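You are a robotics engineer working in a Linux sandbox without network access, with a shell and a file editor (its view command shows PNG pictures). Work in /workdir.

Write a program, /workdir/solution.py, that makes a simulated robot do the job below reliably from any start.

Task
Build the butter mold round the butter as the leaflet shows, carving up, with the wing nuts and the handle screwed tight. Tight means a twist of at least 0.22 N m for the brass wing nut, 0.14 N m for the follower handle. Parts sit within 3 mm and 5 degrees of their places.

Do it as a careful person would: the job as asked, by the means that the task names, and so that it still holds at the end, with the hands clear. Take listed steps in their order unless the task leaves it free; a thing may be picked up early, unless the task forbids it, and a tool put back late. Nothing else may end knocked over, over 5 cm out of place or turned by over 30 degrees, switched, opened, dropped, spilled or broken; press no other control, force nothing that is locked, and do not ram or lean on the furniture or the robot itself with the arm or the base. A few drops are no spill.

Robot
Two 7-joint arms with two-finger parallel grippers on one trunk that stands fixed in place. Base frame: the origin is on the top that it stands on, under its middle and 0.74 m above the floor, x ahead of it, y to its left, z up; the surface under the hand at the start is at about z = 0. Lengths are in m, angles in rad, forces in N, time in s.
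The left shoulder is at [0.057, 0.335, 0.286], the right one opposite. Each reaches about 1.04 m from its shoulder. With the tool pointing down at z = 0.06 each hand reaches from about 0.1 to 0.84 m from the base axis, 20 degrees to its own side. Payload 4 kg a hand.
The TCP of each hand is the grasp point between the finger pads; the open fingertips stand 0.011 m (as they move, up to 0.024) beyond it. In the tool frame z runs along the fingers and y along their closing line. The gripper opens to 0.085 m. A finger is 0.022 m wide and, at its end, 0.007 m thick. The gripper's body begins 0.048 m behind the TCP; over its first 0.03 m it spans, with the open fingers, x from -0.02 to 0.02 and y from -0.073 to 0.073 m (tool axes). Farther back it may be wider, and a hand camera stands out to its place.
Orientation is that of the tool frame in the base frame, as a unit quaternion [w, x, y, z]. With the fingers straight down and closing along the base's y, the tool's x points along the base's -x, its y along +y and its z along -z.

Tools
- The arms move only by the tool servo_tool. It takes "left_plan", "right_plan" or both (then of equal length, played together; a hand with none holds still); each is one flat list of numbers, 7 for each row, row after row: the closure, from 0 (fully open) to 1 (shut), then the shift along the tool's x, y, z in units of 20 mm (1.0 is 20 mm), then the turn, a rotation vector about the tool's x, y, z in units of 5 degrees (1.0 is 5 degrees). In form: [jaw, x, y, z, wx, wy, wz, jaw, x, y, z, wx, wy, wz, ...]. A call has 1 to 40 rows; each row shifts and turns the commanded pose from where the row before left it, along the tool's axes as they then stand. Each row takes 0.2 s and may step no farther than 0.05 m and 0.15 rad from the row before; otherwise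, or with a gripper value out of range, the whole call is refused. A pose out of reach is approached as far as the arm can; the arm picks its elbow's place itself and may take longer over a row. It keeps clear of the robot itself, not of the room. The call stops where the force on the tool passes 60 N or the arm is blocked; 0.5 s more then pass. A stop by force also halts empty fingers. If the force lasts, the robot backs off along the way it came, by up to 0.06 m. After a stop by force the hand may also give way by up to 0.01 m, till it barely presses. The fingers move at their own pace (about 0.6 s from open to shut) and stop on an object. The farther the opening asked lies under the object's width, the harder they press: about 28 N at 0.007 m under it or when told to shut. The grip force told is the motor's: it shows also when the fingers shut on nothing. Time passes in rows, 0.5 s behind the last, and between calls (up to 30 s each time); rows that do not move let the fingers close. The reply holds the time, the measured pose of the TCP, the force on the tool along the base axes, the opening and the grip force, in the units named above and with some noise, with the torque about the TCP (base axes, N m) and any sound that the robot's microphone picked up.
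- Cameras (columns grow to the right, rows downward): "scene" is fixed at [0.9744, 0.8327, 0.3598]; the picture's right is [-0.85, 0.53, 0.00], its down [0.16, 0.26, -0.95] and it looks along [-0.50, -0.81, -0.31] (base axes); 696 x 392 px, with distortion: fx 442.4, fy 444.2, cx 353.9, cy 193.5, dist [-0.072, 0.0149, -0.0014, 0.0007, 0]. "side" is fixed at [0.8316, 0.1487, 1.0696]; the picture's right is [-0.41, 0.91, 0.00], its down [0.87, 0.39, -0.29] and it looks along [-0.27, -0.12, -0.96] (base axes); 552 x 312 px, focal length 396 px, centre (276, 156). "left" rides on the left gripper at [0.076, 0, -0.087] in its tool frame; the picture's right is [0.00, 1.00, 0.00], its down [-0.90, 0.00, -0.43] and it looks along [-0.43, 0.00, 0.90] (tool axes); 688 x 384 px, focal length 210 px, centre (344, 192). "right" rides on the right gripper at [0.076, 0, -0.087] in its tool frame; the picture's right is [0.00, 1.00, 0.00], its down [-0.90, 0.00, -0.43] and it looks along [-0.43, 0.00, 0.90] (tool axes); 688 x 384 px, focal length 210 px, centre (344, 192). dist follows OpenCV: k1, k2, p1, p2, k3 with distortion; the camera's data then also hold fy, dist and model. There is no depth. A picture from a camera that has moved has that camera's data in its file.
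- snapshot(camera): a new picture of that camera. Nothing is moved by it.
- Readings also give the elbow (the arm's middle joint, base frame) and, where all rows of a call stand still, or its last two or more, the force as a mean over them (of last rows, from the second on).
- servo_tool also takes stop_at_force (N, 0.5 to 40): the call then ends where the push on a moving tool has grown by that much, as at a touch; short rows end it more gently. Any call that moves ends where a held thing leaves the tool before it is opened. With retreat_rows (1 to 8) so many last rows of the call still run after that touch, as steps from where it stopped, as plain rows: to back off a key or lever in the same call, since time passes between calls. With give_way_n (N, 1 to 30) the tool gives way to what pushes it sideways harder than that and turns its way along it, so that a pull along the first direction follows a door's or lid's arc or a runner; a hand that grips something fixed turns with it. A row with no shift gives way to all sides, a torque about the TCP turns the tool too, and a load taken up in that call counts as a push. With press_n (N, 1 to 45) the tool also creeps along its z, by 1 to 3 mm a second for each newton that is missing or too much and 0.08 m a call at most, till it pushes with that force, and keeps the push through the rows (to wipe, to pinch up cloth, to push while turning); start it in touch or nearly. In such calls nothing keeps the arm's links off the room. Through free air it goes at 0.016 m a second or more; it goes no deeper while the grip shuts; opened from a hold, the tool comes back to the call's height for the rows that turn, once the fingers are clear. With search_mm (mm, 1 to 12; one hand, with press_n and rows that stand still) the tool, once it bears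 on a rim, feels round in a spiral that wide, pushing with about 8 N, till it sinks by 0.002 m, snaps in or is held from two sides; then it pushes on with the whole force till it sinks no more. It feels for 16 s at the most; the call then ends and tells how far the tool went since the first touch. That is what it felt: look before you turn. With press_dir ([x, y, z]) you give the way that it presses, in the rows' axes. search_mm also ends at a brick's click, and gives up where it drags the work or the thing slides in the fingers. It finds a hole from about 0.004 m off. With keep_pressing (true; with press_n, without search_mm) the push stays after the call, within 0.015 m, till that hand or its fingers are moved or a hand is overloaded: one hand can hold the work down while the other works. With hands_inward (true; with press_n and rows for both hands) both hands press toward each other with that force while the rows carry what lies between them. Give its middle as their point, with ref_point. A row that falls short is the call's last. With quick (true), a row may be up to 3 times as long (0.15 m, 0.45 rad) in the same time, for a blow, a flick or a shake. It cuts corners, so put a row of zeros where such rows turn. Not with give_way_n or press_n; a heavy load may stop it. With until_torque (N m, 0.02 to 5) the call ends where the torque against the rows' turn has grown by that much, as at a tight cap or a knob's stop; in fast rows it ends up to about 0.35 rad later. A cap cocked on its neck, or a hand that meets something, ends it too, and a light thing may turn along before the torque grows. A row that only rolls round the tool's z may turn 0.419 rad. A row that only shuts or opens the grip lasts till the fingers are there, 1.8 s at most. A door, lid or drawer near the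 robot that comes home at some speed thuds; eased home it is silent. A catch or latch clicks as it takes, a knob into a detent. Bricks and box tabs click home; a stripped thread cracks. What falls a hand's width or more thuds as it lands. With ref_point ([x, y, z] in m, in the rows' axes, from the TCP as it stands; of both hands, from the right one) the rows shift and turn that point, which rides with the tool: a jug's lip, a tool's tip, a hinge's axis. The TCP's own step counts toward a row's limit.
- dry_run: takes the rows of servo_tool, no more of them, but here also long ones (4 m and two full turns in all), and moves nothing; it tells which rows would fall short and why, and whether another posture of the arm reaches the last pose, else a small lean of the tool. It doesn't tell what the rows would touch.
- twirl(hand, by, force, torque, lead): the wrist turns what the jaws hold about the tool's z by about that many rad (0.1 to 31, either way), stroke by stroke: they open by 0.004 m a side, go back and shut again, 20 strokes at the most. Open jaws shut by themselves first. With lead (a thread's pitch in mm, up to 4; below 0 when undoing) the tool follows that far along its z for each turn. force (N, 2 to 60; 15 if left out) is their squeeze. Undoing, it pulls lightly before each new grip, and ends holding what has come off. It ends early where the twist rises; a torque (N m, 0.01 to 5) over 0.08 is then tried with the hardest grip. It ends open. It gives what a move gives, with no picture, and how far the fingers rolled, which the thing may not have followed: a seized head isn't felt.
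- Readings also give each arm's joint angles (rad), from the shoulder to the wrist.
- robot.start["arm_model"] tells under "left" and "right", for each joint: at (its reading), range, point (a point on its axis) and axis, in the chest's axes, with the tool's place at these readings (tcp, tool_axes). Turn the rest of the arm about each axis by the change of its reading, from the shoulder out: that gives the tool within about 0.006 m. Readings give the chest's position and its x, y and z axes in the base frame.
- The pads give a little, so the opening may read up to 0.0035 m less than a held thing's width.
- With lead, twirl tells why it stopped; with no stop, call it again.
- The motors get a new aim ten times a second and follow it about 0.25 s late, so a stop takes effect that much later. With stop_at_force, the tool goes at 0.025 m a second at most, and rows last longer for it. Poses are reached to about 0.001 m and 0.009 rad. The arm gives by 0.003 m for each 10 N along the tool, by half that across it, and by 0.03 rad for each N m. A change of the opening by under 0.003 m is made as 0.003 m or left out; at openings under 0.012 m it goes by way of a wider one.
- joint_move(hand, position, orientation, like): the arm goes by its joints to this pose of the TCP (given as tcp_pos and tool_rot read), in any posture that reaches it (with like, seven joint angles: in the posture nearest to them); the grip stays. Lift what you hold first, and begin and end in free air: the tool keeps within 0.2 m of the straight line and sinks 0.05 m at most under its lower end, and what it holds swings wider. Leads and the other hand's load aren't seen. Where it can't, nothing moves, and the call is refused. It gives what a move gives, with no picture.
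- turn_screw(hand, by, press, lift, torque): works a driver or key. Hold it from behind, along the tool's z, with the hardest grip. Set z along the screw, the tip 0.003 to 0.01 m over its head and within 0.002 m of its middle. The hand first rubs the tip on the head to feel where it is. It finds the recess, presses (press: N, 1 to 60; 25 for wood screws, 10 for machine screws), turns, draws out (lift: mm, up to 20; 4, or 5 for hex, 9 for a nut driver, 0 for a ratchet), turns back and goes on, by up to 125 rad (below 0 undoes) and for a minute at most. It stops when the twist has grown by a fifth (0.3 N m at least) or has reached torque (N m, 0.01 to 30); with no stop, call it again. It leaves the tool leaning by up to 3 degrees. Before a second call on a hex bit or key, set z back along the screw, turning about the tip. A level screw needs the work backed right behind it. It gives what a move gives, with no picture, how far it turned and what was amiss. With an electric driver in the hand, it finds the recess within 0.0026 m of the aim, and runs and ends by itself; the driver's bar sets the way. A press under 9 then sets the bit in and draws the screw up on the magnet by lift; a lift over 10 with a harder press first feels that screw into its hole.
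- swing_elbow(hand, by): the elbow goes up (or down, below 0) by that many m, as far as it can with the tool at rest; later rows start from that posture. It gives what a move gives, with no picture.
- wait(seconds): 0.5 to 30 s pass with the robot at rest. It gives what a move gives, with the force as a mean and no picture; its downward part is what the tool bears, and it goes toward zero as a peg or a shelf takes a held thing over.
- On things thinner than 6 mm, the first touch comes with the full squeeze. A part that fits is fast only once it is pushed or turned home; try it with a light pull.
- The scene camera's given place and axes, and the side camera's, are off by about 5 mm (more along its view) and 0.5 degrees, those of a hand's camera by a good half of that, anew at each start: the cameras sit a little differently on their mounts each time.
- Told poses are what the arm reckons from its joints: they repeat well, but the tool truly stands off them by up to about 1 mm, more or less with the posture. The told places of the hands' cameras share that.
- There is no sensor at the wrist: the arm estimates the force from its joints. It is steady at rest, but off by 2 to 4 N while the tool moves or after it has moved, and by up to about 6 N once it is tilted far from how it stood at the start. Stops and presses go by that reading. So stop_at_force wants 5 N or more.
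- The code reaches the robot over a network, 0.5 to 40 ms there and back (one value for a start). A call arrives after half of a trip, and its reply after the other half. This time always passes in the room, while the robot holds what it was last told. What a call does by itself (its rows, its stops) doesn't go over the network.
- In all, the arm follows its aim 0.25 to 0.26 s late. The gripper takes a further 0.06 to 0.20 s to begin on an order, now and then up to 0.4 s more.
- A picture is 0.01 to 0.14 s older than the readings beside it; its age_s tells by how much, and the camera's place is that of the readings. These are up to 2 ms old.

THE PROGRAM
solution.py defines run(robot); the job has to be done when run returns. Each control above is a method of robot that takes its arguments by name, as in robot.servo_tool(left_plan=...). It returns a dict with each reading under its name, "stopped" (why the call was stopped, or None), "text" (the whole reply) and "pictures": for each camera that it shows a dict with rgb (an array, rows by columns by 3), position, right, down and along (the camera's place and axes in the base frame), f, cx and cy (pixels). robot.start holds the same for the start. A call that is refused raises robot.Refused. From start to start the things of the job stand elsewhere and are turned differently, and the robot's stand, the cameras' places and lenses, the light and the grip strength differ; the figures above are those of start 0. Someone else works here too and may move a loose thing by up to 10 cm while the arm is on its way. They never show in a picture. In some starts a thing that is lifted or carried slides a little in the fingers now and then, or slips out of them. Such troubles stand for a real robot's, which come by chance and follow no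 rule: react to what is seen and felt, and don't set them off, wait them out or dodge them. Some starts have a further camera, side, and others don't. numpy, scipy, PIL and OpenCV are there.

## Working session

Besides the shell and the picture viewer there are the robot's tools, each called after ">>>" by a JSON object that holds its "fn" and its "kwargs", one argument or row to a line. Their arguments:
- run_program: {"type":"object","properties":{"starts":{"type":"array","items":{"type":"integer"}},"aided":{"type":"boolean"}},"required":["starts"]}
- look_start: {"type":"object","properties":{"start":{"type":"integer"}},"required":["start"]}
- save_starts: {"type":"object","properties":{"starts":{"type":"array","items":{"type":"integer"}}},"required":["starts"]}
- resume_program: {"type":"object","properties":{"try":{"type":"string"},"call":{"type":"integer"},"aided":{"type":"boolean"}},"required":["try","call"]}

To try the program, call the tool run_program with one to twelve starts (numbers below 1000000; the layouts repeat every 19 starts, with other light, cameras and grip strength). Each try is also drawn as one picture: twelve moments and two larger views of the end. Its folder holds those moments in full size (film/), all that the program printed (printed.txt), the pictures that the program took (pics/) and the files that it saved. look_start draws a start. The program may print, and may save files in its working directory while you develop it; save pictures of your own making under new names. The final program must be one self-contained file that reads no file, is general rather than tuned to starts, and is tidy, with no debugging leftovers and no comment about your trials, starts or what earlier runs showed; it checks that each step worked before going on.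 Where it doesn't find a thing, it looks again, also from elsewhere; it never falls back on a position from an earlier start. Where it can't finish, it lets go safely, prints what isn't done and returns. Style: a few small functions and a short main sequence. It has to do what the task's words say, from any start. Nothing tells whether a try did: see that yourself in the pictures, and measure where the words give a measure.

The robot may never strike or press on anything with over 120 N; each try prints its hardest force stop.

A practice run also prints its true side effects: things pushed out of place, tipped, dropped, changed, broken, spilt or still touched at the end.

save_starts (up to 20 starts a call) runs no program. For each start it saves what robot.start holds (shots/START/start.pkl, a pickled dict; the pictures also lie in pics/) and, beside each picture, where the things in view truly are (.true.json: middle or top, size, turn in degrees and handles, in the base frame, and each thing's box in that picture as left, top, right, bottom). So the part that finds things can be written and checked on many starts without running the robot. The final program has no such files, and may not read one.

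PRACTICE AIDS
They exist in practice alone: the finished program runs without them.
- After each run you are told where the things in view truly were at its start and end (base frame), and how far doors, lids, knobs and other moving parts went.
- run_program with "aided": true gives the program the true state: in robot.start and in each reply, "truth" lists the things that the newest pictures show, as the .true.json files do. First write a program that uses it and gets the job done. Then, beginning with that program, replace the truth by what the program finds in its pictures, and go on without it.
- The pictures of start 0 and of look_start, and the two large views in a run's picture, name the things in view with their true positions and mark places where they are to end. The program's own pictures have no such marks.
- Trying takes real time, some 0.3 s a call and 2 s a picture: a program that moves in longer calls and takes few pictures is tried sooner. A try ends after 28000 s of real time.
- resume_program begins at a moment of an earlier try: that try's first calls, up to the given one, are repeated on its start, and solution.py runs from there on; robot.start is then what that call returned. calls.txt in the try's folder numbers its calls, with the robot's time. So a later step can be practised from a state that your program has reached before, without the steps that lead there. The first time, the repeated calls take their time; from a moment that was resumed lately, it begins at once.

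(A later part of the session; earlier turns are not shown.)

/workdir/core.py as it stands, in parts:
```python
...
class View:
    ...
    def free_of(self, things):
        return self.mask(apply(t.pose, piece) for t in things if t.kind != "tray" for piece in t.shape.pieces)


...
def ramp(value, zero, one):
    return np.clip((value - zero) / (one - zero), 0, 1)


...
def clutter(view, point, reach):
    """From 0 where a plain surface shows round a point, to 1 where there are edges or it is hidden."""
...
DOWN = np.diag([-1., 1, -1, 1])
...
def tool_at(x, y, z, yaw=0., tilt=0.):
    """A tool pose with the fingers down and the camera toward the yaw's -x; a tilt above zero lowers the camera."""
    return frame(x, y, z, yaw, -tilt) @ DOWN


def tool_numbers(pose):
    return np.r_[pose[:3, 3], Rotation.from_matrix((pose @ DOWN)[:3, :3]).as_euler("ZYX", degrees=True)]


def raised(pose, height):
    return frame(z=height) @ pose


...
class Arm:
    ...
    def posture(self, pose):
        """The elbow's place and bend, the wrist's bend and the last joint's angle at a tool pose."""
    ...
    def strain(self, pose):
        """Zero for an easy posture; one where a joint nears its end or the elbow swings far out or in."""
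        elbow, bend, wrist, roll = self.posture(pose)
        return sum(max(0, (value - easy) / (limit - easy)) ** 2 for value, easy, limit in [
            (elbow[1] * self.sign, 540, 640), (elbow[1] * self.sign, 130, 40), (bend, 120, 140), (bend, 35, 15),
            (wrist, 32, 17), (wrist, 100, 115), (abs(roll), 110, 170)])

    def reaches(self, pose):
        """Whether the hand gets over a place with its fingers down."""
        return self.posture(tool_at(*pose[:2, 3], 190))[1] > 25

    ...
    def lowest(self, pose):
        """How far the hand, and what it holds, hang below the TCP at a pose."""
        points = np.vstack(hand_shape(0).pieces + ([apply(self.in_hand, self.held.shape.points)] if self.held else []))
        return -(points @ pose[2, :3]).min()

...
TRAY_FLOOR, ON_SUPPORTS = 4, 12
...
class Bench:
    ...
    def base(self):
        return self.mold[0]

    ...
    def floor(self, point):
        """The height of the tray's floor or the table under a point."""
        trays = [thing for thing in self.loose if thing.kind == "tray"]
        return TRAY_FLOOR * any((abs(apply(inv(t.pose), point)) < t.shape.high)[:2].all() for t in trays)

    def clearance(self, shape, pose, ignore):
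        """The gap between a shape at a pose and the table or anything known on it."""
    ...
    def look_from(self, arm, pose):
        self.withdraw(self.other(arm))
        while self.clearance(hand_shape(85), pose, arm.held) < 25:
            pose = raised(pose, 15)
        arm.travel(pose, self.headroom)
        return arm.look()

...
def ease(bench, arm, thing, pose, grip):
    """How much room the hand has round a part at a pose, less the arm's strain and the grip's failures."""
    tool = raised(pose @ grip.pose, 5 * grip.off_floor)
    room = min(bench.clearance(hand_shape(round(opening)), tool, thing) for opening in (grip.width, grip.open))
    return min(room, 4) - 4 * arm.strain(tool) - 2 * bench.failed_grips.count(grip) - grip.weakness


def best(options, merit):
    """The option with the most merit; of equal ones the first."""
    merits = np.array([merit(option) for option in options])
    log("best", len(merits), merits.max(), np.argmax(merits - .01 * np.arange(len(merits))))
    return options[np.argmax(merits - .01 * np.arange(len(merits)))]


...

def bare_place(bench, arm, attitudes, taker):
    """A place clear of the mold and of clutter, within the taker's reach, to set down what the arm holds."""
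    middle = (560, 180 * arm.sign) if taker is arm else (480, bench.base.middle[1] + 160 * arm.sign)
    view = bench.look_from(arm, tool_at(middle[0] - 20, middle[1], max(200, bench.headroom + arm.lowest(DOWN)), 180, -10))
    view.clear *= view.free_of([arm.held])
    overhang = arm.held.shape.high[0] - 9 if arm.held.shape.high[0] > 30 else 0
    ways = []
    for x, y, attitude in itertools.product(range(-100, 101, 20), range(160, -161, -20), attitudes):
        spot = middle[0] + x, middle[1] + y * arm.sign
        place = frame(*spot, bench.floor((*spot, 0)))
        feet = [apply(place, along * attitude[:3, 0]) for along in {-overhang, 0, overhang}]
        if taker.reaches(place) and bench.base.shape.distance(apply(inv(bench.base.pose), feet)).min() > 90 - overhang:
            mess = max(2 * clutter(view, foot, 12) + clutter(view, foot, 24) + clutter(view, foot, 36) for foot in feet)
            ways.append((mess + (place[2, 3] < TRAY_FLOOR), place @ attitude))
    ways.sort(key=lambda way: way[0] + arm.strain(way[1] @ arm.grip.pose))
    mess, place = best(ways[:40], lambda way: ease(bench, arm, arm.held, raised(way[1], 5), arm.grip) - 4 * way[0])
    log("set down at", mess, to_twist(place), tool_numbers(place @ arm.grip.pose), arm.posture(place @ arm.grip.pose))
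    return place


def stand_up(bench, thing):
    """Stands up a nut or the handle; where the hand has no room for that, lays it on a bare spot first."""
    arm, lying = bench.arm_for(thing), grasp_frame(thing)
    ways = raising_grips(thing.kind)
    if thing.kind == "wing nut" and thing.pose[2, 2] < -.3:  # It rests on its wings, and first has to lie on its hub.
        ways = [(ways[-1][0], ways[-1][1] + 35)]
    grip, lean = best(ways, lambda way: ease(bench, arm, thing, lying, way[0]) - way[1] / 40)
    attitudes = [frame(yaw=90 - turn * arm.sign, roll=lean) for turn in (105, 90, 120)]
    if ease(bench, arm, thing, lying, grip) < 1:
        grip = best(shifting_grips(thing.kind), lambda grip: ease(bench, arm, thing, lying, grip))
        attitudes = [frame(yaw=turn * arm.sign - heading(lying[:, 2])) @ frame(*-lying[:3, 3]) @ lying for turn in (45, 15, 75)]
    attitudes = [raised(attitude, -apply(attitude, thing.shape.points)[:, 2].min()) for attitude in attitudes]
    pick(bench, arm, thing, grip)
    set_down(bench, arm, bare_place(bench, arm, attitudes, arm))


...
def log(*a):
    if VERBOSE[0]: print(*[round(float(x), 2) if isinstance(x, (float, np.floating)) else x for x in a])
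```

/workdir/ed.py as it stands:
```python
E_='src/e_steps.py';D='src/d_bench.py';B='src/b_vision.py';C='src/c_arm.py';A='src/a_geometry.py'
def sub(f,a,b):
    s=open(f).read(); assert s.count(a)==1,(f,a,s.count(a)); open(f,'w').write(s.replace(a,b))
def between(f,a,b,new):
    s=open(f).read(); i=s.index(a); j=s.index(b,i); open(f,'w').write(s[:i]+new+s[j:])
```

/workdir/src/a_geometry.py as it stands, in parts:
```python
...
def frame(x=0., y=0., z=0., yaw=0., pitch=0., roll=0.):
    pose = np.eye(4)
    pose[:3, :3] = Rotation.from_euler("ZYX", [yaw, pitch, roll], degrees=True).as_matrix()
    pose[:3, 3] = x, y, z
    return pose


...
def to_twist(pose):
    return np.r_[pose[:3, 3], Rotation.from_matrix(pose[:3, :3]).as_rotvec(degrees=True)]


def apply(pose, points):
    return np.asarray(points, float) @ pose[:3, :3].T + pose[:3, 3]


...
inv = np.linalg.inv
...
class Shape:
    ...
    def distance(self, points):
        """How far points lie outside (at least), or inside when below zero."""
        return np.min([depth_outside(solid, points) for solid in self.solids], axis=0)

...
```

View /workdir/v/a.png

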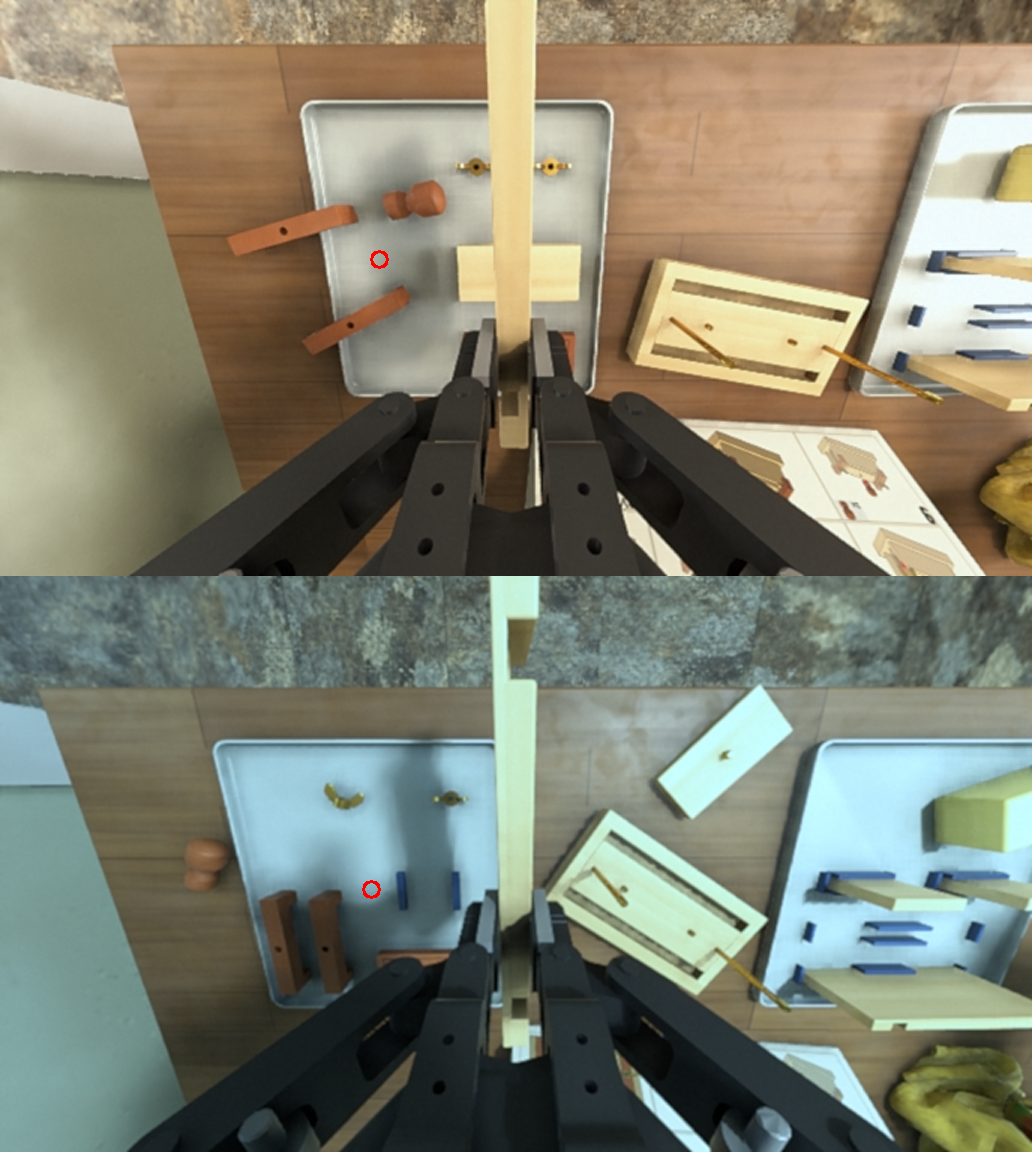

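```bash
cd /workdir && cat ed.py; cat src/b_vision.py
```

```text
E_='src/e_steps.py';D='src/d_bench.py';B='src/b_vision.py';C='src/c_arm.py';A='src/a_geometry.py'
def sub(f,a,b):
    s=open(f).read(); assert s.count(a)==1,(f,a,s.count(a)); open(f,'w').write(s.replace(a,b))
def between(f,a,b,new):
    s=open(f).read(); i=s.index(a); j=s.index(b,i); open(f,'w').write(s[:i]+new+s[j:])
# ---------------------------------------------------------------- things and the gripper

class Thing:
    def __init__(self, kind, pose):
        self.kind, self.pose, self.score, self.step = kind, pose, 0, None

    @property
    def shape(self):
        return SHAPES[self.kind]

    @property
    def middle(self):
        return apply(self.pose, self.shape.middle)

    @property
    def upright(self):
        return self.pose[2, 2] > .65

    def flipped(self, turn):
        middle = frame(z=BLOCKS[self.kind][0])
        return self.pose @ middle @ turn @ inv(middle)

    def face_up(self):
        """Of the poses that give the same outline, takes the most upright."""
        if self.kind == "butter":
            self.pose = max((self.flipped(frame(roll=roll)) for roll in (0, 90, 180, 270)), key=lambda pose: pose[2, 2])
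        elif self.kind in BLOCKS and self.kind != "yoke" and self.pose[2, 2] < -.5:
            self.pose = self.flipped(frame(pitch=180))


def finger_reach(opening):
    """How far the fingertips stand beyond the TCP: they move on an arc as they close."""
    return np.sqrt(57.5 ** 2 - (opening / 2 - 5.65) ** 2) - 33.3


def gripper_pieces(opening):
    """Pads, finger backs, links and palm in the tool frame."""
    pad, tip = opening / 2, finger_reach(opening)
    link = np.vstack([box(-15, 15, pad + 3, pad + 20, tip - 52, tip - 40), box(-20, 20, 5, 62 + pad / 4, -80, -62)])
    back = np.vstack([box(-11, 11, pad + 6, pad + 11, tip - 20, tip - 17), box(-13, 13, pad + 6, pad + 19, tip - 45, tip - 38)])
    return [*mirrored(box(-11, 11, pad, pad + 7, tip - 38, tip), 1), *mirrored(back, 1), *mirrored(link, 1),
            box(-17, 17, -42, 42, -70, -48), box(-30, 30, -43, 43, -150, -70)]


# ---------------------------------------------------------------- pictures

class View:
    """One picture of a hand camera, with the pose that the tool had."""

    def __init__(self, picture, tool, opening, camera):
        self.picture, self.tool, self.camera = picture, tool, camera
        self.rgb = cv2.GaussianBlur(picture["rgb"].astype(np.float32), (0, 0), .6)
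        self.focal = np.array([picture["f"], picture.get("fy", picture["f"])])
        self.centre = np.array([picture["cx"], picture["cy"]]) - .5
        self.clear = self.mask(apply(tool, piece) for piece in gripper_pieces(opening))
        self.clear[:6] = self.clear[-6:] = self.clear[:, :6] = self.clear[:, -6:] = 0

    @property
    def eye(self):
        return self.tool @ self.camera.mount

    def pixels(self, seen):
        """Where points, given in the camera's frame, appear."""
        flat = seen[..., :2] / np.maximum(seen[..., 2:], 5)
        if "dist" in self.picture:
            k1, k2 = self.picture["dist"][:2]
            r2 = np.minimum((flat ** 2).sum(-1, keepdims=True), 4)
            flat = flat * (1 + k1 * r2 + k2 * r2 ** 2)
        return flat * self.focal + self.centre

    def project(self, points):
        return self.pixels(apply(inv(self.eye), points))

    def mask(self, pieces):
        """Zero where convex pieces cover the picture, one elsewhere."""
        free = np.ones(self.rgb.shape[:2], np.float32)
        for piece in pieces:
            cv2.fillConvexPoly(free, cv2.convexHull(self.project(piece).round().astype(np.int32)), 0)
        return cv2.erode(free, np.ones((5, 5)))

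    def free_of(self, things):
        return self.mask(apply(t.pose, piece) for t in things if t.kind != "tray" for piece in t.shape.pieces)


def sample(image, pixels):
    grid = np.float32(pixels).reshape(len(pixels), -1, 2)
    return cv2.remap(image, grid, None, cv2.INTER_LINEAR).reshape(pixels.shape[:-1] + image.shape[2:])


def ramp(value, zero, one):
    return np.clip((value - zero) / (one - zero), 0, 1)


def table_hue(views):
    """The table top's hue, against which the woods and the brass are told apart."""
    top = np.stack(np.meshgrid(np.arange(360, 680, 5.), np.arange(-560, 560, 5.), [0.]), -1)[:, :, 0]
    colours = np.vstack([sample(v.rgb, v.project(top))[sample(v.clear, v.project(top)) > .9] for v in views])
    hue, saturation, value = cv2.cvtColor(colours[None] / 255, cv2.COLOR_RGB2HSV)[0].T
    return np.median(hue[(saturation > .22) & (value > .25) & (value < .95) & (hue < 60)])


def likeness(kind, rgb, table_hue):
    """How well colours suit a kind of thing, from 0 to 1. Pale things may be burnt out to white."""
    hue, saturation, value = np.moveaxis(cv2.cvtColor(rgb / 255, cv2.COLOR_RGB2HSV), -1, 0)
    if kind in ("plate", "yoke", "handle"):
        return ramp(hue, table_hue - 1.5, table_hue - 4.5) * ramp(saturation, .3, .42) * ramp(value, .12, .2)
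    if kind == "wing nut":
        return ramp(hue, table_hue + 4, table_hue + 9) * ramp(hue, 80, 66) * ramp(saturation, .36, .52)
    if kind == "tray":
        return ramp(saturation, .35, .22)
    pale = ramp(hue, table_hue + 2, table_hue + 7) * ramp(hue, 85, 70) * ramp(saturation, .1, .2) * ramp(value, .3, .5)
    return np.maximum(pale, ramp(value, .93, .98))


# ---------------------------------------------------------------- fitting a part's edges

def visible_edges(view, thing, others):
    """The part's edge samples that the picture should show: points, pixels, normals and their stakes in a score."""
    shape, eye = thing.shape, view.eye[:3, 3]
    local_eye = apply(inv(thing.pose), eye)
    rays = local_eye - shape.points
    front_a, front_b = (rays * shape.face_a).sum(1) > 0, (rays * shape.face_b).sum(1) > 0
    sharp = (shape.face_a * shape.face_b).sum(1) < .3
    outline = front_a != front_b
    index = np.flatnonzero(outline | (front_a & sharp))
    index = index[~shape.hides(local_eye, shape.points[index])]
    points = apply(thing.pose, shape.points[index])
    pixels = view.project(points)
    if not len(index):
        return points, pixels, pixels, index
    along = unit(view.project(points + shape.tangents[index] @ thing.pose[:3, :3].T) - pixels)
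    normals = along[:, ::-1] * (1, -1)
    keep = sample(view.clear, pixels) > .99
    for other in others:
        if other is not thing and other.kind != "tray" and apart(other.pose, thing.pose) < 260:
            back = inv(other.pose)
            keep &= ~other.shape.hides(apply(back, eye), apply(back, points))
    offsets = pixels[None] - pixels[:, None]
    across, lengthwise = (abs((offsets * d[:, None]).sum(-1)) for d in (normals, along))
    crowded = (across > .7) & (across < 2.8) & (lengthwise < 2.2) & (outline[index][None] | ~outline[index][:, None])
    keep &= ~crowded.any(1)
    index = index[keep]
    direction = abs(shape.tangents[index]).argmax(1)
    rarity = np.sqrt(len(index) / 2 / np.maximum(np.bincount(direction)[direction], 8))
    broadside = np.linalg.norm(np.cross(shape.tangents[index], unit(rays[index])), axis=1)
    return points[keep], pixels[keep], normals[keep], np.where(outline[index], 1, .4) * rarity * broadside


def edge_offsets(view, pixels, normals, reach):
    """For each sample: how far along its normal the best edge lies, and that edge's contrast."""
    steps = np.arange(-reach - 2, reach + 2.01, .25)
    along = normals[:, ::-1] * (1, -1)
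    line = pixels[:, None] + steps[:, None] * normals[:, None]
    before, on, after = (sample(view.rgb, line + side * along[:, None]) for side in (-1.2, 0, 1.2))
    profile = (before + on + after) / 3
    contrast = np.linalg.norm(profile[:, 8:] - profile[:, :-8], axis=-1)
    slant = np.linalg.norm(after - before, axis=-1)[:, 4:-4]
    steps, rows = steps[4:-4], np.arange(len(pixels))
    peak = (contrast >= np.roll(contrast, 1, 1)) & (contrast > np.roll(contrast, -1, 1)) & (slant < .6 * contrast + 3)
    merit = peak * (abs(steps) <= reach) * np.sqrt(contrast) * np.exp(-.5 * (steps / reach) ** 2)
    best = np.clip(merit.argmax(1), 2, len(steps) - 3)
    a, b, c = (contrast[rows, best + k] for k in (-2, 0, 2))
    fine = np.clip(.25 * (a - c) / np.minimum(a - 2 * b + c, -1e-6), -.3, .3)
    return steps[best] + fine, b * (merit.max(1) > 0)


def edge_terms(things, views, others, reach):
    """Edge points, their pixel errors, weights, the errors' gradients in the base frame, and their stakes."""
    terms = [(np.zeros((0, 3)), np.zeros(0), np.zeros(0), np.zeros((0, 3)), np.zeros(0))]
    for thing, view in itertools.product(things, views):
        points, pixels, normals, stakes = visible_edges(view, thing, others)
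        if len(points):
            offsets, contrast = edge_offsets(view, pixels, normals, reach)
            slopes = np.stack([((view.project(points + step) - pixels) * normals).sum(1) for step in np.eye(3)], 1)
            terms.append((points, offsets, ramp(contrast, 7, 22), slopes, stakes))
    return map(np.concatenate, zip(*terms))


def twist_rows(axes, points, slopes):
    """The errors' gradients by a shift and turn about the given axes."""
    local, slopes = apply(inv(axes), points), slopes @ axes[:3, :3]
    return np.hstack([slopes, np.radians(np.cross(local, slopes))])


def robust_step(rows, errors, weights, prior, so_far, scale):
    """A weighted least squares step that ignores stray edges and heeds the prior spreads."""
    step = np.zeros(len(prior))
    for softness in (2, 1.4, 1, 1):
        w = weights / (1 + ((errors - rows @ step) / (scale * softness)) ** 2) ** 2 / EDGE_NOISE ** 2
        step = np.linalg.solve((rows.T * w) @ rows + np.diag(prior ** -2.), (rows.T * w) @ errors - so_far * prior ** -2.)
    return step


EDGE_NOISE = 1.2


def shift(things, motion):
    for thing in things:
        thing.pose = motion @ thing.pose


def fit(things, views, others, spread, axes, reaches=(5, 3, 2, 1.5)):
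    """Moves things together onto the pictures' edges and returns that motion. The spread is along the given axes."""
    twist, motion = np.zeros(6), np.eye(4)
    for reach in reaches:
        points, errors, weights, slopes, _ = edge_terms(things, views, others, reach)
        rows = twist_rows(axes @ frame(*twist[:3]), points, slopes)
        twist += robust_step(rows, errors, weights, np.array(spread, float), twist, reach / 2.5)
        before, motion = motion, axes @ from_twist(twist) @ inv(axes)
        shift(things, motion @ inv(before))
    return motion


def agreement(things, views, others):
    """The share of the expected edges that the pictures show; zero if too little is in sight."""
    _, errors, weights, _, stakes = edge_terms(things, views, others, 2)
    return (stakes * weights * ramp(abs(errors), 1.3, .6)).sum() / max(stakes.sum(), 16)


def refit(things, views, others, spread, axes, nudges=(np.eye(4),), margin=.08):
    """Fits things close to where they are thought to be, or from a nudge if that agrees better by a margin."""
    motion = fit(things, views, others, spread, axes, (3, 2, 1.5))
    score = agreement(things, views, others)
    trials = [(max(score, .35) + margin, score, motion)]
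    for nudge in nudges:
        start = axes @ nudge @ inv(axes)
        shift(things, start @ inv(motion))
< truncated lines 256-267 >
... 3, 3, 6, .4, .4, .4]), np.zeros(12)
    base.pose = frame(*base.pose[:2, 3], 0, heading(base.pose[:, 0]))
    axes, base_before, mount_before = frame(*base.middle), base.pose, camera.mount
    for reach in (7, 5, 3, 2, 1.5, 1.5):
        terms = []
        for view in views:
            points, errors, weights, slopes, _ = edge_terms([base], [view], [], reach)
            terms.append((np.hstack([twist_rows(axes, points, slopes), -twist_rows(view.eye, points, slopes)]),
                          errors, weights))
        total += robust_step(*map(np.concatenate, zip(*terms)), prior, total, reach / 2.5)
        base.pose = axes @ from_twist(total[:6]) @ inv(axes) @ base_before
        camera.mount = mount_before @ from_twist(total[6:])


# ---------------------------------------------------------------- searching for a part

# The ways in which each kind may rest: the pose at no turn, and the height at which its outline is sharpest.
RESTS = {
    "base": [(frame(), 30)],
    "tray": [(frame(), 18)],
    "plate": [(frame(z=12), 24), (frame(z=2), 14)],
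    "butter": [(frame(z=4), 56)],
    "side board": [(frame(z=4), 88)],
    "end board": [(frame(z=4), 74)],
    "yoke": [(frame(z=2), 34)],
    "wing nut": [(frame(z=3), 15), (frame(y=10, z=10, roll=90), 11), (frame(y=8, z=16, roll=120), 11)],
    "follower": [(frame(z=12), 28), (frame(z=2), 18)],
    "handle": [(frame(y=26, z=15, roll=85), 18), (frame(z=2), 44)],
}
FALLEN = {
    "plate": [(frame(y=6, z=30, roll=90), 58)],
    "side board": [(frame(y=42, z=10, roll=90), 16), (frame(y=-42, z=10, roll=-90), 16)],
    "end board": [(frame(y=35, z=10, roll=90), 16), (frame(x=-35, z=35, pitch=90), 67)],
    "yoke": [(frame(y=16, z=11, roll=90), 20), (frame(z=34, roll=180), 26)],
    "follower": [(frame(y=8, z=30, roll=90), 58)],
}


def rests(kind, fallen):
    return RESTS[kind] + FALLEN.get(kind, []) * fallen


def edge_directions(image, faint):
    """The cosine and sine of twice the gradient's angle, fading where the edge is faint."""
    gx, gy = (cv2.Sobel(image, -1, *order) / 4 for order in ((1, 0), (0, 1)))
    power = (gx * gx + gy * gy).sum(-1) + faint
    return (gx * gx - gy * gy).sum(-1) / power, 2 * (gx * gy).sum(-1) / power


def plan_picture(kind, views, xs, ys, height, known):
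    """The pictures, less the known things, on a level plane: two channels of edge direction and one of colour."""
    grid = np.stack([*np.meshgrid(xs, ys), np.full((len(ys), len(xs)), height)], -1)
    total, count = 0, 0
    for view in views:
        pixels = view.project(grid)
        flat, clear = sample(view.rgb, pixels), sample(view.clear * view.free_of(known), pixels)[..., None]
        total += clear * np.dstack([*edge_directions(flat, 900), likeness(kind, flat, view.camera.table_hue)])
        count += clear
    return cv2.GaussianBlur(np.float32(total / np.maximum(count, 1)), (0, 0), .8)


def outline_from_above(shape, pose, height):
    """Edge points and their directions near a height, as seen from above."""
    eye = apply(inv(pose), (0, 0, 2000))
    front_a, front_b = ((faces @ unit(eye)) > .05 for faces in (shape.face_a, shape.face_b))
    points, tangents = apply(pose, shape.points), shape.tangents @ pose[:3, :3].T
    keep = (front_a != front_b) & ~shape.hides(eye, shape.points) & (abs(tangents[:, 2]) < .8)
    keep &= abs(points[:, 2] - height) < 10
    return points[keep, :2], np.arctan2(tangents[keep, 1], tangents[keep, 0])


@functools.cache
def template(kind, way, yaw, cell):
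    """What plan_picture should look like round the part when it rests in that way."""
    rest, height = rests(kind, True)[way]
    shape, pose = SHAPES[kind], frame(yaw=yaw) @ rest
    corners = [apply(pose, piece)[:, :2] / cell for piece in shape.pieces]
    half = int(abs(np.vstack(corners)).max()) + 5
    cos2, sin2, inner = np.zeros((3, 2 * half + 1, 2 * half + 1), np.float32)
    points, directions = outline_from_above(shape, pose, height)
    cols, rows = (points / cell + half).round().astype(int).T
    np.add.at(cos2, (rows, cols), -np.cos(2 * directions) / len(points))
    np.add.at(sin2, (rows, cols), -np.sin(2 * directions) / len(points))
    for piece in corners:
        cv2.fillConvexPoly(inner, cv2.convexHull(np.int32((piece + half) * 16)), 1, shift=4)
    rim = cv2.dilate(inner, np.ones((7, 7))) - cv2.dilate(inner, np.ones((3, 3)))
    return cos2, sin2, .6 * inner / inner.sum() - .3 * rim / rim.sum()


def candidates(kind, views, area, known, number, fallen=False):
    """The most likely poses of a kind of part within an area (x0, x1, y0, y1)."""
    size = np.linalg.norm(SHAPES[kind].high - SHAPES[kind].low)
    cell = 1.5 * (1 + size // 150)
    xs, ys = (np.arange(low - size / 2, high + size / 2, cell) for low, high in (area[:2], area[2:]))
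    inside = ((ys >= area[2]) & (ys <= area[3]))[:, None] & (xs >= area[0]) & (xs <= area[1])
    for way, (rest, height) in enumerate(rests(kind, fallen)):
        channels = cv2.split(plan_picture(kind, views, xs, ys, height, known))
        one_sided = kind == "side board" or abs(rest[2, 2]) < .9
        best, best_yaw = np.full(inside.shape, -9.), np.zeros(inside.shape)
        for yaw in np.arange(0, 360 if one_sided else 180, min(10, 260 * cell / size)):
            kernels = template(kind, way, yaw, cell)
            score = sum(cv2.filter2D(c, -1, k, borderType=cv2.BORDER_CONSTANT) for c, k in zip(channels, kernels))
            best_yaw[score > best] = yaw
            best = np.maximum(best, score)
        best[~inside] = -9
        if kind == "wing nut":  # Anything broad of its colour is something else.
            best[cv2.blur(channels[2], (41, 41)) > .3] = -9
        for _ in range(number):
            row, col = np.unravel_index(best.argmax(), best.shape)
            if best[row, col] > .25:
                yield frame(xs[col], ys[row], 0, best_yaw[row, col]) @ rest
            best[max(row - 6, 0):row + 7, max(col - 6, 0):col + 7] = -9


def edge_distances(view, known):
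    """For each of twelve directions, how far each pixel is from such an edge that no known thing explains."""
    edges = cv2.Canny(np.uint8(view.rgb), 20, 40) * np.uint8(view.clear)
    for thing in known:
        for pixel in visible_edges(view, thing, known)[1]:
            cv2.circle(edges, pixel.round().astype(int).tolist(), 2, 0, -1)
    cos2, sin2 = (cv2.GaussianBlur(part, (0, 0), 1) for part in edge_directions(view.rgb, 900))
    directions = np.degrees(np.arctan2(sin2, cos2)) / 2 + 90
    blanks = ((edges == 0) | (abs(wrap(directions - way, 180)) > 14) for way in range(0, 180, 15))
    return np.array([cv2.distanceTransform(np.uint8(blank), cv2.DIST_L2, 3) for blank in blanks])


def clue_maps(kind, view, distances, blur):
    """The support for an edge of each direction; less in clutter, and where the colour does not suit."""
    near = np.exp(-.5 * (distances / blur) ** 2)
    colour = cv2.dilate(np.float32(likeness(kind, view.rgb, view.camera.table_hue)), np.ones((5, 5)))
    colour = cv2.GaussianBlur(colour, (0, 0), blur)
    return (near - .7 * near.mean(0)) * (1 + colour) / 2 * view.clear + .15 * (1 - view.clear)


def clue_scores(shape, turns, middles, views, maps):
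    """How well each of many poses puts the shape's edges on the clues."""
    spread_out = np.unique(shape.points // (max(shape.high - shape.low) / 20), axis=0, return_index=True)[1]
    some = np.random.default_rng(0).permutation(spread_out)[:60]
    points, tangents, face_a, face_b = (np.float32(a[some].T) for a in (
        shape.points - shape.middle, shape.tangents, shape.face_a, shape.face_b))
    direction = abs(tangents).argmax(0)
    rarity = np.float32(np.bincount(direction)[direction] ** -.5)
    total = 0
    for view, clues in zip(views, maps):
        back = inv(view.eye)
        turn, middle = np.float32(back[:3, :3] @ turns), np.float32(apply(back, middles))[..., None]
        seen, along = turn @ points + middle, turn @ tangents
        front_a, front_b = ((seen * (turn @ faces)).sum(1) < 0 for faces in (face_a, face_b))
        stakes = ((front_a != front_b) + .4 * (front_a & front_b)) * rarity
        dx, dy = (along[:, i] * seen[:, 2] - seen[:, i] * along[:, 2] for i in (0, 1))
        cols, rows = np.moveaxis(view.pixels(np.moveaxis(seen, 1, 2)) + .5, -1, 0).astype(int)
        ways = np.rint(np.arctan2(dy, dx) * 12 / np.pi).astype(int)
        index = np.ravel_multi_index((ways, rows, cols), clues.shape, ("wrap", "clip", "clip"))
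        total += (stakes * clues.ravel()[index]).sum(1) / stakes.sum(1).clip(1e-3)
    return total / len(views)


def fittest(scores, turns, middles, number):
    """The best poses, but only one for each place and attitude."""
    order = scores.argsort()[::-1]
    niches = np.hstack([middles // 30, abs(turns[:, :, 0]) // .5, abs(turns[:, 2, 1:]) // .5])[order]
    keep = order[np.sort(np.unique(niches, axis=0, return_index=True)[1])[:number]]
    return turns[keep], middles[keep]


def tumbled(kind, views, point, known, reach=130):
    """Likely poses near a point for a part that may lie or lean in any way: random ones, improved by trial."""
    shape, base, random = SHAPES[kind], known[0], np.random.default_rng(0)
    corners = box(*np.ravel([shape.low, shape.high], "F")) - shape.middle
    spine = np.array([(x, 0, 0) for x in (-.7, 0, .7)]) * shape.high
    near = [base] + [thing for thing in known[1:] if np.linalg.norm(thing.middle[:2] - point[:2]) < 2 * reach]
    distances = [edge_distances(view, known) for view in views]
    maps = functools.lru_cache(1)(lambda blur: [clue_maps(kind, *pair, blur) for pair in zip(views, distances)])

    def jiggled(turns, spread):
        return Rotation.from_rotvec(random.normal(size=(len(turns), 3)) * spread, degrees=True).as_matrix() @ turns

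    def judged(turns, middles, blur, number):
        resting = -(turns[:, 2] @ corners.T).min(1)
        on_mold = (abs(apply(inv(base.pose), middles)) < base.shape.high + 25)[:, :2].all(1)
        middles[:, 2] = np.clip(middles[:, 2], resting, resting + np.where(on_mold, STUD_TOP, 18))
        points = (np.moveaxis(turns @ spine.T, 2, 0) + middles).reshape(-1, 3)
        room = np.min([thing.shape.distance(apply(inv(thing.pose), points)) for thing in near], axis=0)
        free = room.reshape(len(spine), -1).min(0) > -1.5
        turns, middles = turns[free], middles[free]
        return fittest(clue_scores(shape, turns, middles, views, maps(blur)), turns, middles, number)

    seeds = []
    for lean, top in itertools.product((0, 10, 25, 90), (0, 0, 60, 90, 150, 150, 150)):
        turns = jiggled(Rotation.create_group("O").as_matrix()[random.integers(24, size=25000)], (lean, lean, 0))
        x0, x1, y0, y1 = around(point, reach)
        seeds.append(judged(jiggled(turns, (0, 0, 180)), random.uniform((x0, y0, 0), (x1, y1, top), (25000, 3)), 3.5, 35))
    turns, middles = map(np.concatenate, zip(*seeds))
    for blur, number in [(3.5, 800), (3.5, 600), (3, 500), (2.5, 400), (2, 300), (1.5, 200), (1.5, 100), (1, 50), (1, 25)]:
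        sizes = blur * np.tile(np.arange(30) / 20, len(turns))[:, None]
        tried = np.repeat(middles, 30, 0) + sizes * random.normal(size=(len(sizes), 3))
        turns, middles = judged(jiggled(np.repeat(turns, 30, 0), 1.3 * sizes), tried, blur, number)
    return [np.block([[turn, middle[:, None]], [np.eye(4)[3]]]) @ frame(*-shape.middle) for turn, middle in zip(turns, middles)]


def colour_agreement(thing, views):
    """How well the colours just inside the part's upper edges suit it."""
    points = apply(thing.pose, thing.shape.core)
    points = points[points[:, 2] >= np.median(points[:, 2])]
    total = count = 0
    for view in views:
        pixels = view.project(points)[None]
        clear = sample(view.clear, pixels)
        total += (clear * likeness(thing.kind, sample(view.rgb, pixels), view.camera.table_hue)).sum()
        count += clear.sum()
    return total / max(count, 1)


def overlap(a, b):
    """Whether two things would take up the same room."""
    if "tray" in (a.kind, b.kind):
        return a.kind == b.kind and apart(a.pose, b.pose) < 200
    return any((p.shape.distance(apply(inv(p.pose) @ q.pose, q.shape.core)) < -.5).mean() > .02
               for p, q in ((a, b), (b, a)) if q.kind != "base")


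def freedom(thing):
    """How far a thing that rests somewhere may be off a first guess."""
    tilt = 8 if thing.pose[2, 2] < .999 or thing.pose[2, 3] > 14.5 else 1.5 if thing.kind == "yoke" else .15
    return np.array([30, 30, 3, tilt, tilt, 20])


def search(kind, views, areas, others, number, guesses=(), fallen=False):
    """Up to that many things of a kind that the pictures show in the areas, the surest first."""
    scored = []
    for pose in itertools.chain(guesses, *(candidates(kind, views, area, others, max(4, number + 2), fallen) for area in areas)):
        half_hidden = kind == "wing nut" and pose[2, 2] > .9  # Its round hub may be all that was matched.
        for yaw in range(0, 180, 30) if half_hidden else (0, 180) if kind == "side board" else (0,):
            thing = Thing(kind, pose @ frame(yaw=yaw))
            thing.face_up()
            fit([thing], views, others, freedom(thing), frame(*thing.middle))
            thing.score = agreement([thing], views, others) * min(1, .3 + colour_agreement(thing, views))
            scored.append(thing)
    found = []
    for thing in sorted(scored, key=lambda thing: -thing.score):
        if thing.score > SURE and len(found) < number and not any(overlap(thing, other) for other in found + others):
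            found.append(thing)
            log("found", kind, thing.score, thing.middle, heading(thing.pose[:, 0]), np.degrees(np.arccos(min(1, thing.pose[2, 2]))))
    return found


SURE = .2


# ---------------------------------------------------------------- other things to be read from a picture

def top_shows(view, thing):
    """Whether the plate's three rosettes, or the follower's screw, look darker than the wood beside them."""
    if thing.kind == "plate":
        spots = [(x + dx, y, 12) for x in (-23, 0, 23) for dx, y in itertools.product((-4.5, 4.5), (-4.5, 4.5))]
    else:
        spots = list(itertools.product((-1, 1), (-1, 1), (18, 21, 24)))
    wood = [(x, np.sign(y) * 15.3, 2 * BLOCKS[thing.kind][0]) for x, y, _ in spots]
    dark, light = (sample(view.rgb, view.project(apply(thing.pose, points))).sum(-1) for points in (spots, wood))
    log("top", np.median(dark / light))
    return np.median(dark / light) < .85


def clutter(view, point, reach):
    """From 0 where a plain surface shows round a point, to 1 where there are edges or it is hidden."""
    steps = np.arange(-reach, reach + 1, 2.)
    pixels = view.project(point + np.stack(np.meshgrid(steps, steps, [0.]), -1)[:, :, 0])
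    colours = sample(view.rgb, pixels)
    sharpest = max(np.linalg.norm(np.diff(colours, axis=axis), axis=-1).max() for axis in (0, 1))
    return max(ramp(sharpest, 15, 60), 1 - sample(view.clear, pixels).min())
```

```bash
cd /workdir && cp -r src /tmp/src_038pre && python - <<'E'
from ed import *
between(E_,'def bare_place','def stand_up','''def bare_place(bench, arm, attitudes, taker):
    """A place clear of the mold and of clutter, within the taker's reach, to set down what the arm holds."""
    middle = (560, 180 * arm.sign) if taker is arm else (480, bench.base.middle[1] + 160 * arm.sign)
    view = bench.look_from(arm, tool_at(middle[0] - 20, middle[1], max(200, bench.headroom + arm.lowest(DOWN)), 180, -10))
    view.clear *= view.free_of([arm.held])
    shape = arm.held.shape
    overhang = shape.high[0] - 9 if shape.high[0] > 30 else 0

    @functools.cache
    def mess_at(*foot):
        return 2 * clutter(view, foot, 12) + clutter(view, foot, 24) + clutter(view, foot, 36)

    def merit(mess, place):
        room = bench.clearance(shape, raised(place, 5), arm.held)
        return ease(bench, arm, arm.held, raised(place, 5), arm.grip) + min(0, room - 3) - 4 * mess

    ways = []
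    for x, y, attitude in itertools.product(range(-100, 101, 20), range(160, -161, -20), attitudes):
        spot = middle[0] + x, middle[1] + y * arm.sign
        place = frame(*spot, bench.floor((*spot, 0)))
        feet = apply(place, np.linspace(-1, 1, 1 + 2 * int(overhang / 24))[:, None] * overhang * attitude[:3, 0])
        if taker.reaches(place) and bench.base.shape.distance(apply(inv(bench.base.pose), feet)).min() > 90 - overhang:
            ways.append((max(mess_at(*foot) for foot in feet // 4 * 4) + (place[2, 3] < TRAY_FLOOR), place @ attitude))
    ways.sort(key=lambda way: way[0] + arm.strain(way[1] @ arm.grip.pose))
    mess, place = best(ways[:60], lambda way: merit(*way))
    log("set down at", mess, to_twist(place), tool_numbers(place @ arm.grip.pose), arm.posture(place @ arm.grip.pose))
    return place


''')
sub(B,'ramp(hue, 85, 70) * ramp(saturation, .1, .2)','ramp(hue, 125, 105) * ramp(saturation, .1, .2)')
E
cat t_stock2.py; cat src/a_geometry.py | sed -n 95,182p
```

```text
"""t_stock2.py run... : first-pass scores of true and false things"""
from dv import *
import sys,core,time
from multiprocessing import Pool
from t_stock import NAMES
def one(run):
    cv2.setNumThreads(1)
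    V=views(run);ns=sorted(V);S=[V[n] for n in ns[:8]];later=V[ns[16]]
    cams={s:[V[n].camera for n in ns[16:] if V[n].side==s][0] for s in ('left','right')}
    for v in S: v.camera=cams[v.side]
    truth={}
    for v in S:
        for t in v.truth or []:
            if t['name'] in NAMES: truth[(NAMES[t['name']],tuple(np.round(np.array(t['centre'])*100)))]=np.array(t['centre'])*1000
    b=Bench.__new__(Bench);b.mold=later.mold[:1];b.blanks=[];b.loose=[]
    seen=[];real=core.search
    def spy(kind,*a,**k):
        r=real(kind,*a,**k);seen.append((kind,r));return r
    core.search=spy
    t0=time.process_time();b.take_stock(S);out=f'{run} {time.process_time()-t0:.0f}s '
    core.search=real
    dist=lambda t:min([np.linalg.norm((c-t.middle)[:2]) for (k,_),c in truth.items() if k==t.kind],default=99)
    for t in b.loose:
        d=dist(t)
        if d>8 or t.score<.4: out+=f'[{t.kind} off {d:.0f} at {t.middle.round()} s {t.score:.2f} up {t.pose[2,2]:.2f}] '
    out+=f' n={len(b.loose)}\n     '
    for kind,r in seen[1:]:
        if kind in('butter','end board','follower','side board'): out+=kind+':'+' '.join(f"{t.score:.2f}{'x' if dist(t)>8 else ''}" for t in r)+' | '
    return out
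if __name__=='__main__':
    with Pool(2) as p:
        for o in p.imap(one,sys.argv[1:]): print(o,flush=True)
    def __init__(self, pieces, holes=(), spacing=2.5):
        hulls = [ConvexHull(piece) for piece in pieces]
        self.pieces = pieces
        self.solids = [np.unique(hull.equations.round(5), axis=0) for hull in hulls]
        edges = []
        for hull, own in zip(hulls, self.solids):
            samples = np.array(list(self.edge_samples(hull, spacing)))
            for solid in self.solids:
                if solid is not own:
                    samples = samples[depth_outside(solid, samples[:, 0]) > .02]
            edges.append(samples)
        for (x, z, radius), a in itertools.product(holes, np.radians(np.arange(0, 360, 24))):
            out = np.array([np.cos(a), np.sin(a), 0])
            edges.append([[radius * out + (x, 0, z), (-out[1], out[0], 0), (0, 0, 1), -out]])
        self.points, self.tangents, self.face_a, self.face_b = np.concatenate(edges).transpose(1, 0, 2)
        self.core = self.points - 2.5 * unit(self.face_a + self.face_b)
        self.points = self.points - EDGE_ROUNDING * unit(self.face_a + self.face_b)
        self.low, self.high = np.vstack(pieces).min(0), np.vstack(pieces).max(0)
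        self.middle = (self.low + self.high) / 2

    @staticmethod
    def edge_samples(hull, spacing):
        """Yields a point, the tangent and the normals of the two faces that meet there."""
        normals = hull.equations[:, :3]
        for i, corner in np.ndindex(hull.neighbors.shape):
            j = hull.neighbors[i, corner]
            if j > i and normals[i] @ normals[j] < .9999:
                a, b = hull.points[np.delete(hull.simplices[i], corner)]
                count = max(1, int(np.linalg.norm(b - a) / spacing))
                for t in (np.arange(count) + .5) / count:
                    yield a + t * (b - a), unit(b - a), normals[i], normals[j]

    def distance(self, points):
        """How far points lie outside (at least), or inside when below zero."""
        return np.min([depth_outside(solid, points) for solid in self.solids], axis=0)

    def hides(self, eye, points):
        hidden = np.zeros(len(points), bool)
        for solid in self.solids:
            slope = (points - eye) @ solid[:, :3].T
            cut = -(solid[:, :3] @ eye + solid[:, 3] + .35) / np.where(slope == 0, 1e-9, slope)
            hidden |= np.where(slope < 0, cut, 0).max(1) < np.where(slope >= 0, cut, 1).min(1, initial=1)
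        return hidden


def depth_outside(solid, points):
    return (points @ solid[:, :3].T + solid[:, 3]).max(1)


def tray(rim):
    return Shape([box(-146, 146, -136, 136, 0, 4), *mirrored(box(146, 150, -132, 132, 0, rim)),
                  *mirrored(box(-142, 142, 136, 140, 0, rim), 1)], spacing=6)


EDGE_ROUNDING = .25
STUD_X, STUD_TOP, WALL_TOP = 83, 124, 100
WING = [(5.5, 9.5), (7, 3), (10.5, 3.5), (18, 12), (18, 17), (16, 19.6), (13, 20), (11, 18.5)]

# Each part has its origin in the middle of its underside, its length along x and its top toward z.
SHAPES = {
    "base": Shape([box(-105, 105, -56, 56, 0, 16), box(-92.5, 92.5, -28.7, 28.7, 16, 30),
                   *mirrored(box(-92.5, 92.5, 41.3, 56, 16, 30), 1), *mirrored(box(92.5, 105, -56, 56, 16, 30)),
                   *mirrored(turned([(2.8, 30), (3, 123), (2, STUD_TOP)], STUD_X)),
                   *mirrored(turned([(3.1, 30), (3.1, 36), (2.1, 37)], 45))]),
    "plate": Shape([box(-59.5, 59.5, -28, 28, 0, 12)], holes=[(-45, 12, 3.6), (45, 12, 3.6)]),
    "butter": Shape([rounded(box(-52.3, 52.3, -23.3, 23.3, 2.7, 49.3), 3)]),
    "side board": Shape([box(-92, 92, -6, -2, 0, 84), box(-60.2, 60.2, -2, 6, 0, 84),
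                         *mirrored(box(73.2, 92, -2, 6, 0, 84))]),
    "end board": Shape([box(-32.3, 32.3, -6, 6, 0, 70)]),
    "yoke": Shape([box(-56, 56, -9, 9, 16, 32), *mirrored(box(42, 56, -9, 9, 0, 16))], holes=[(0, 32, 3.9)]),
    "wing nut": Shape([turned([(8, 0), (8, 9.5)]),
                       *mirrored(np.array([(x, y, z) for x, z in WING for y in (-2.1, 2.1)]))],
                      holes=[(0, 9.5, 3)], spacing=1.5),
    "follower": Shape([box(-59.5, 59.5, -28, 28, 0, 16), turned([(3.5, 16), (3.5, 25), (2.5, 26)])]),
    "handle": Shape([turned([(13, 0), (13, 12), (10, 21)]),
                     turned([(10, 21), (16, 30), (16, 47), (9, 52), (3, 53)])]),
    "tray": tray(18),
}

# The block by which a part can be held from any side: the height of its middle, and its half sizes.
BLOCKS = {
    "plate": (6, (59.5, 28, 6)),
    "butter": (26, (55, 26, 26)),
    "side board": (42, (92, 6, 42)),
    "end board": (35, (32.5, 6, 35)),
    "yoke": (24, (56, 9, 8)),
    "follower": (8, (59.5, 28, 8)),
}
```

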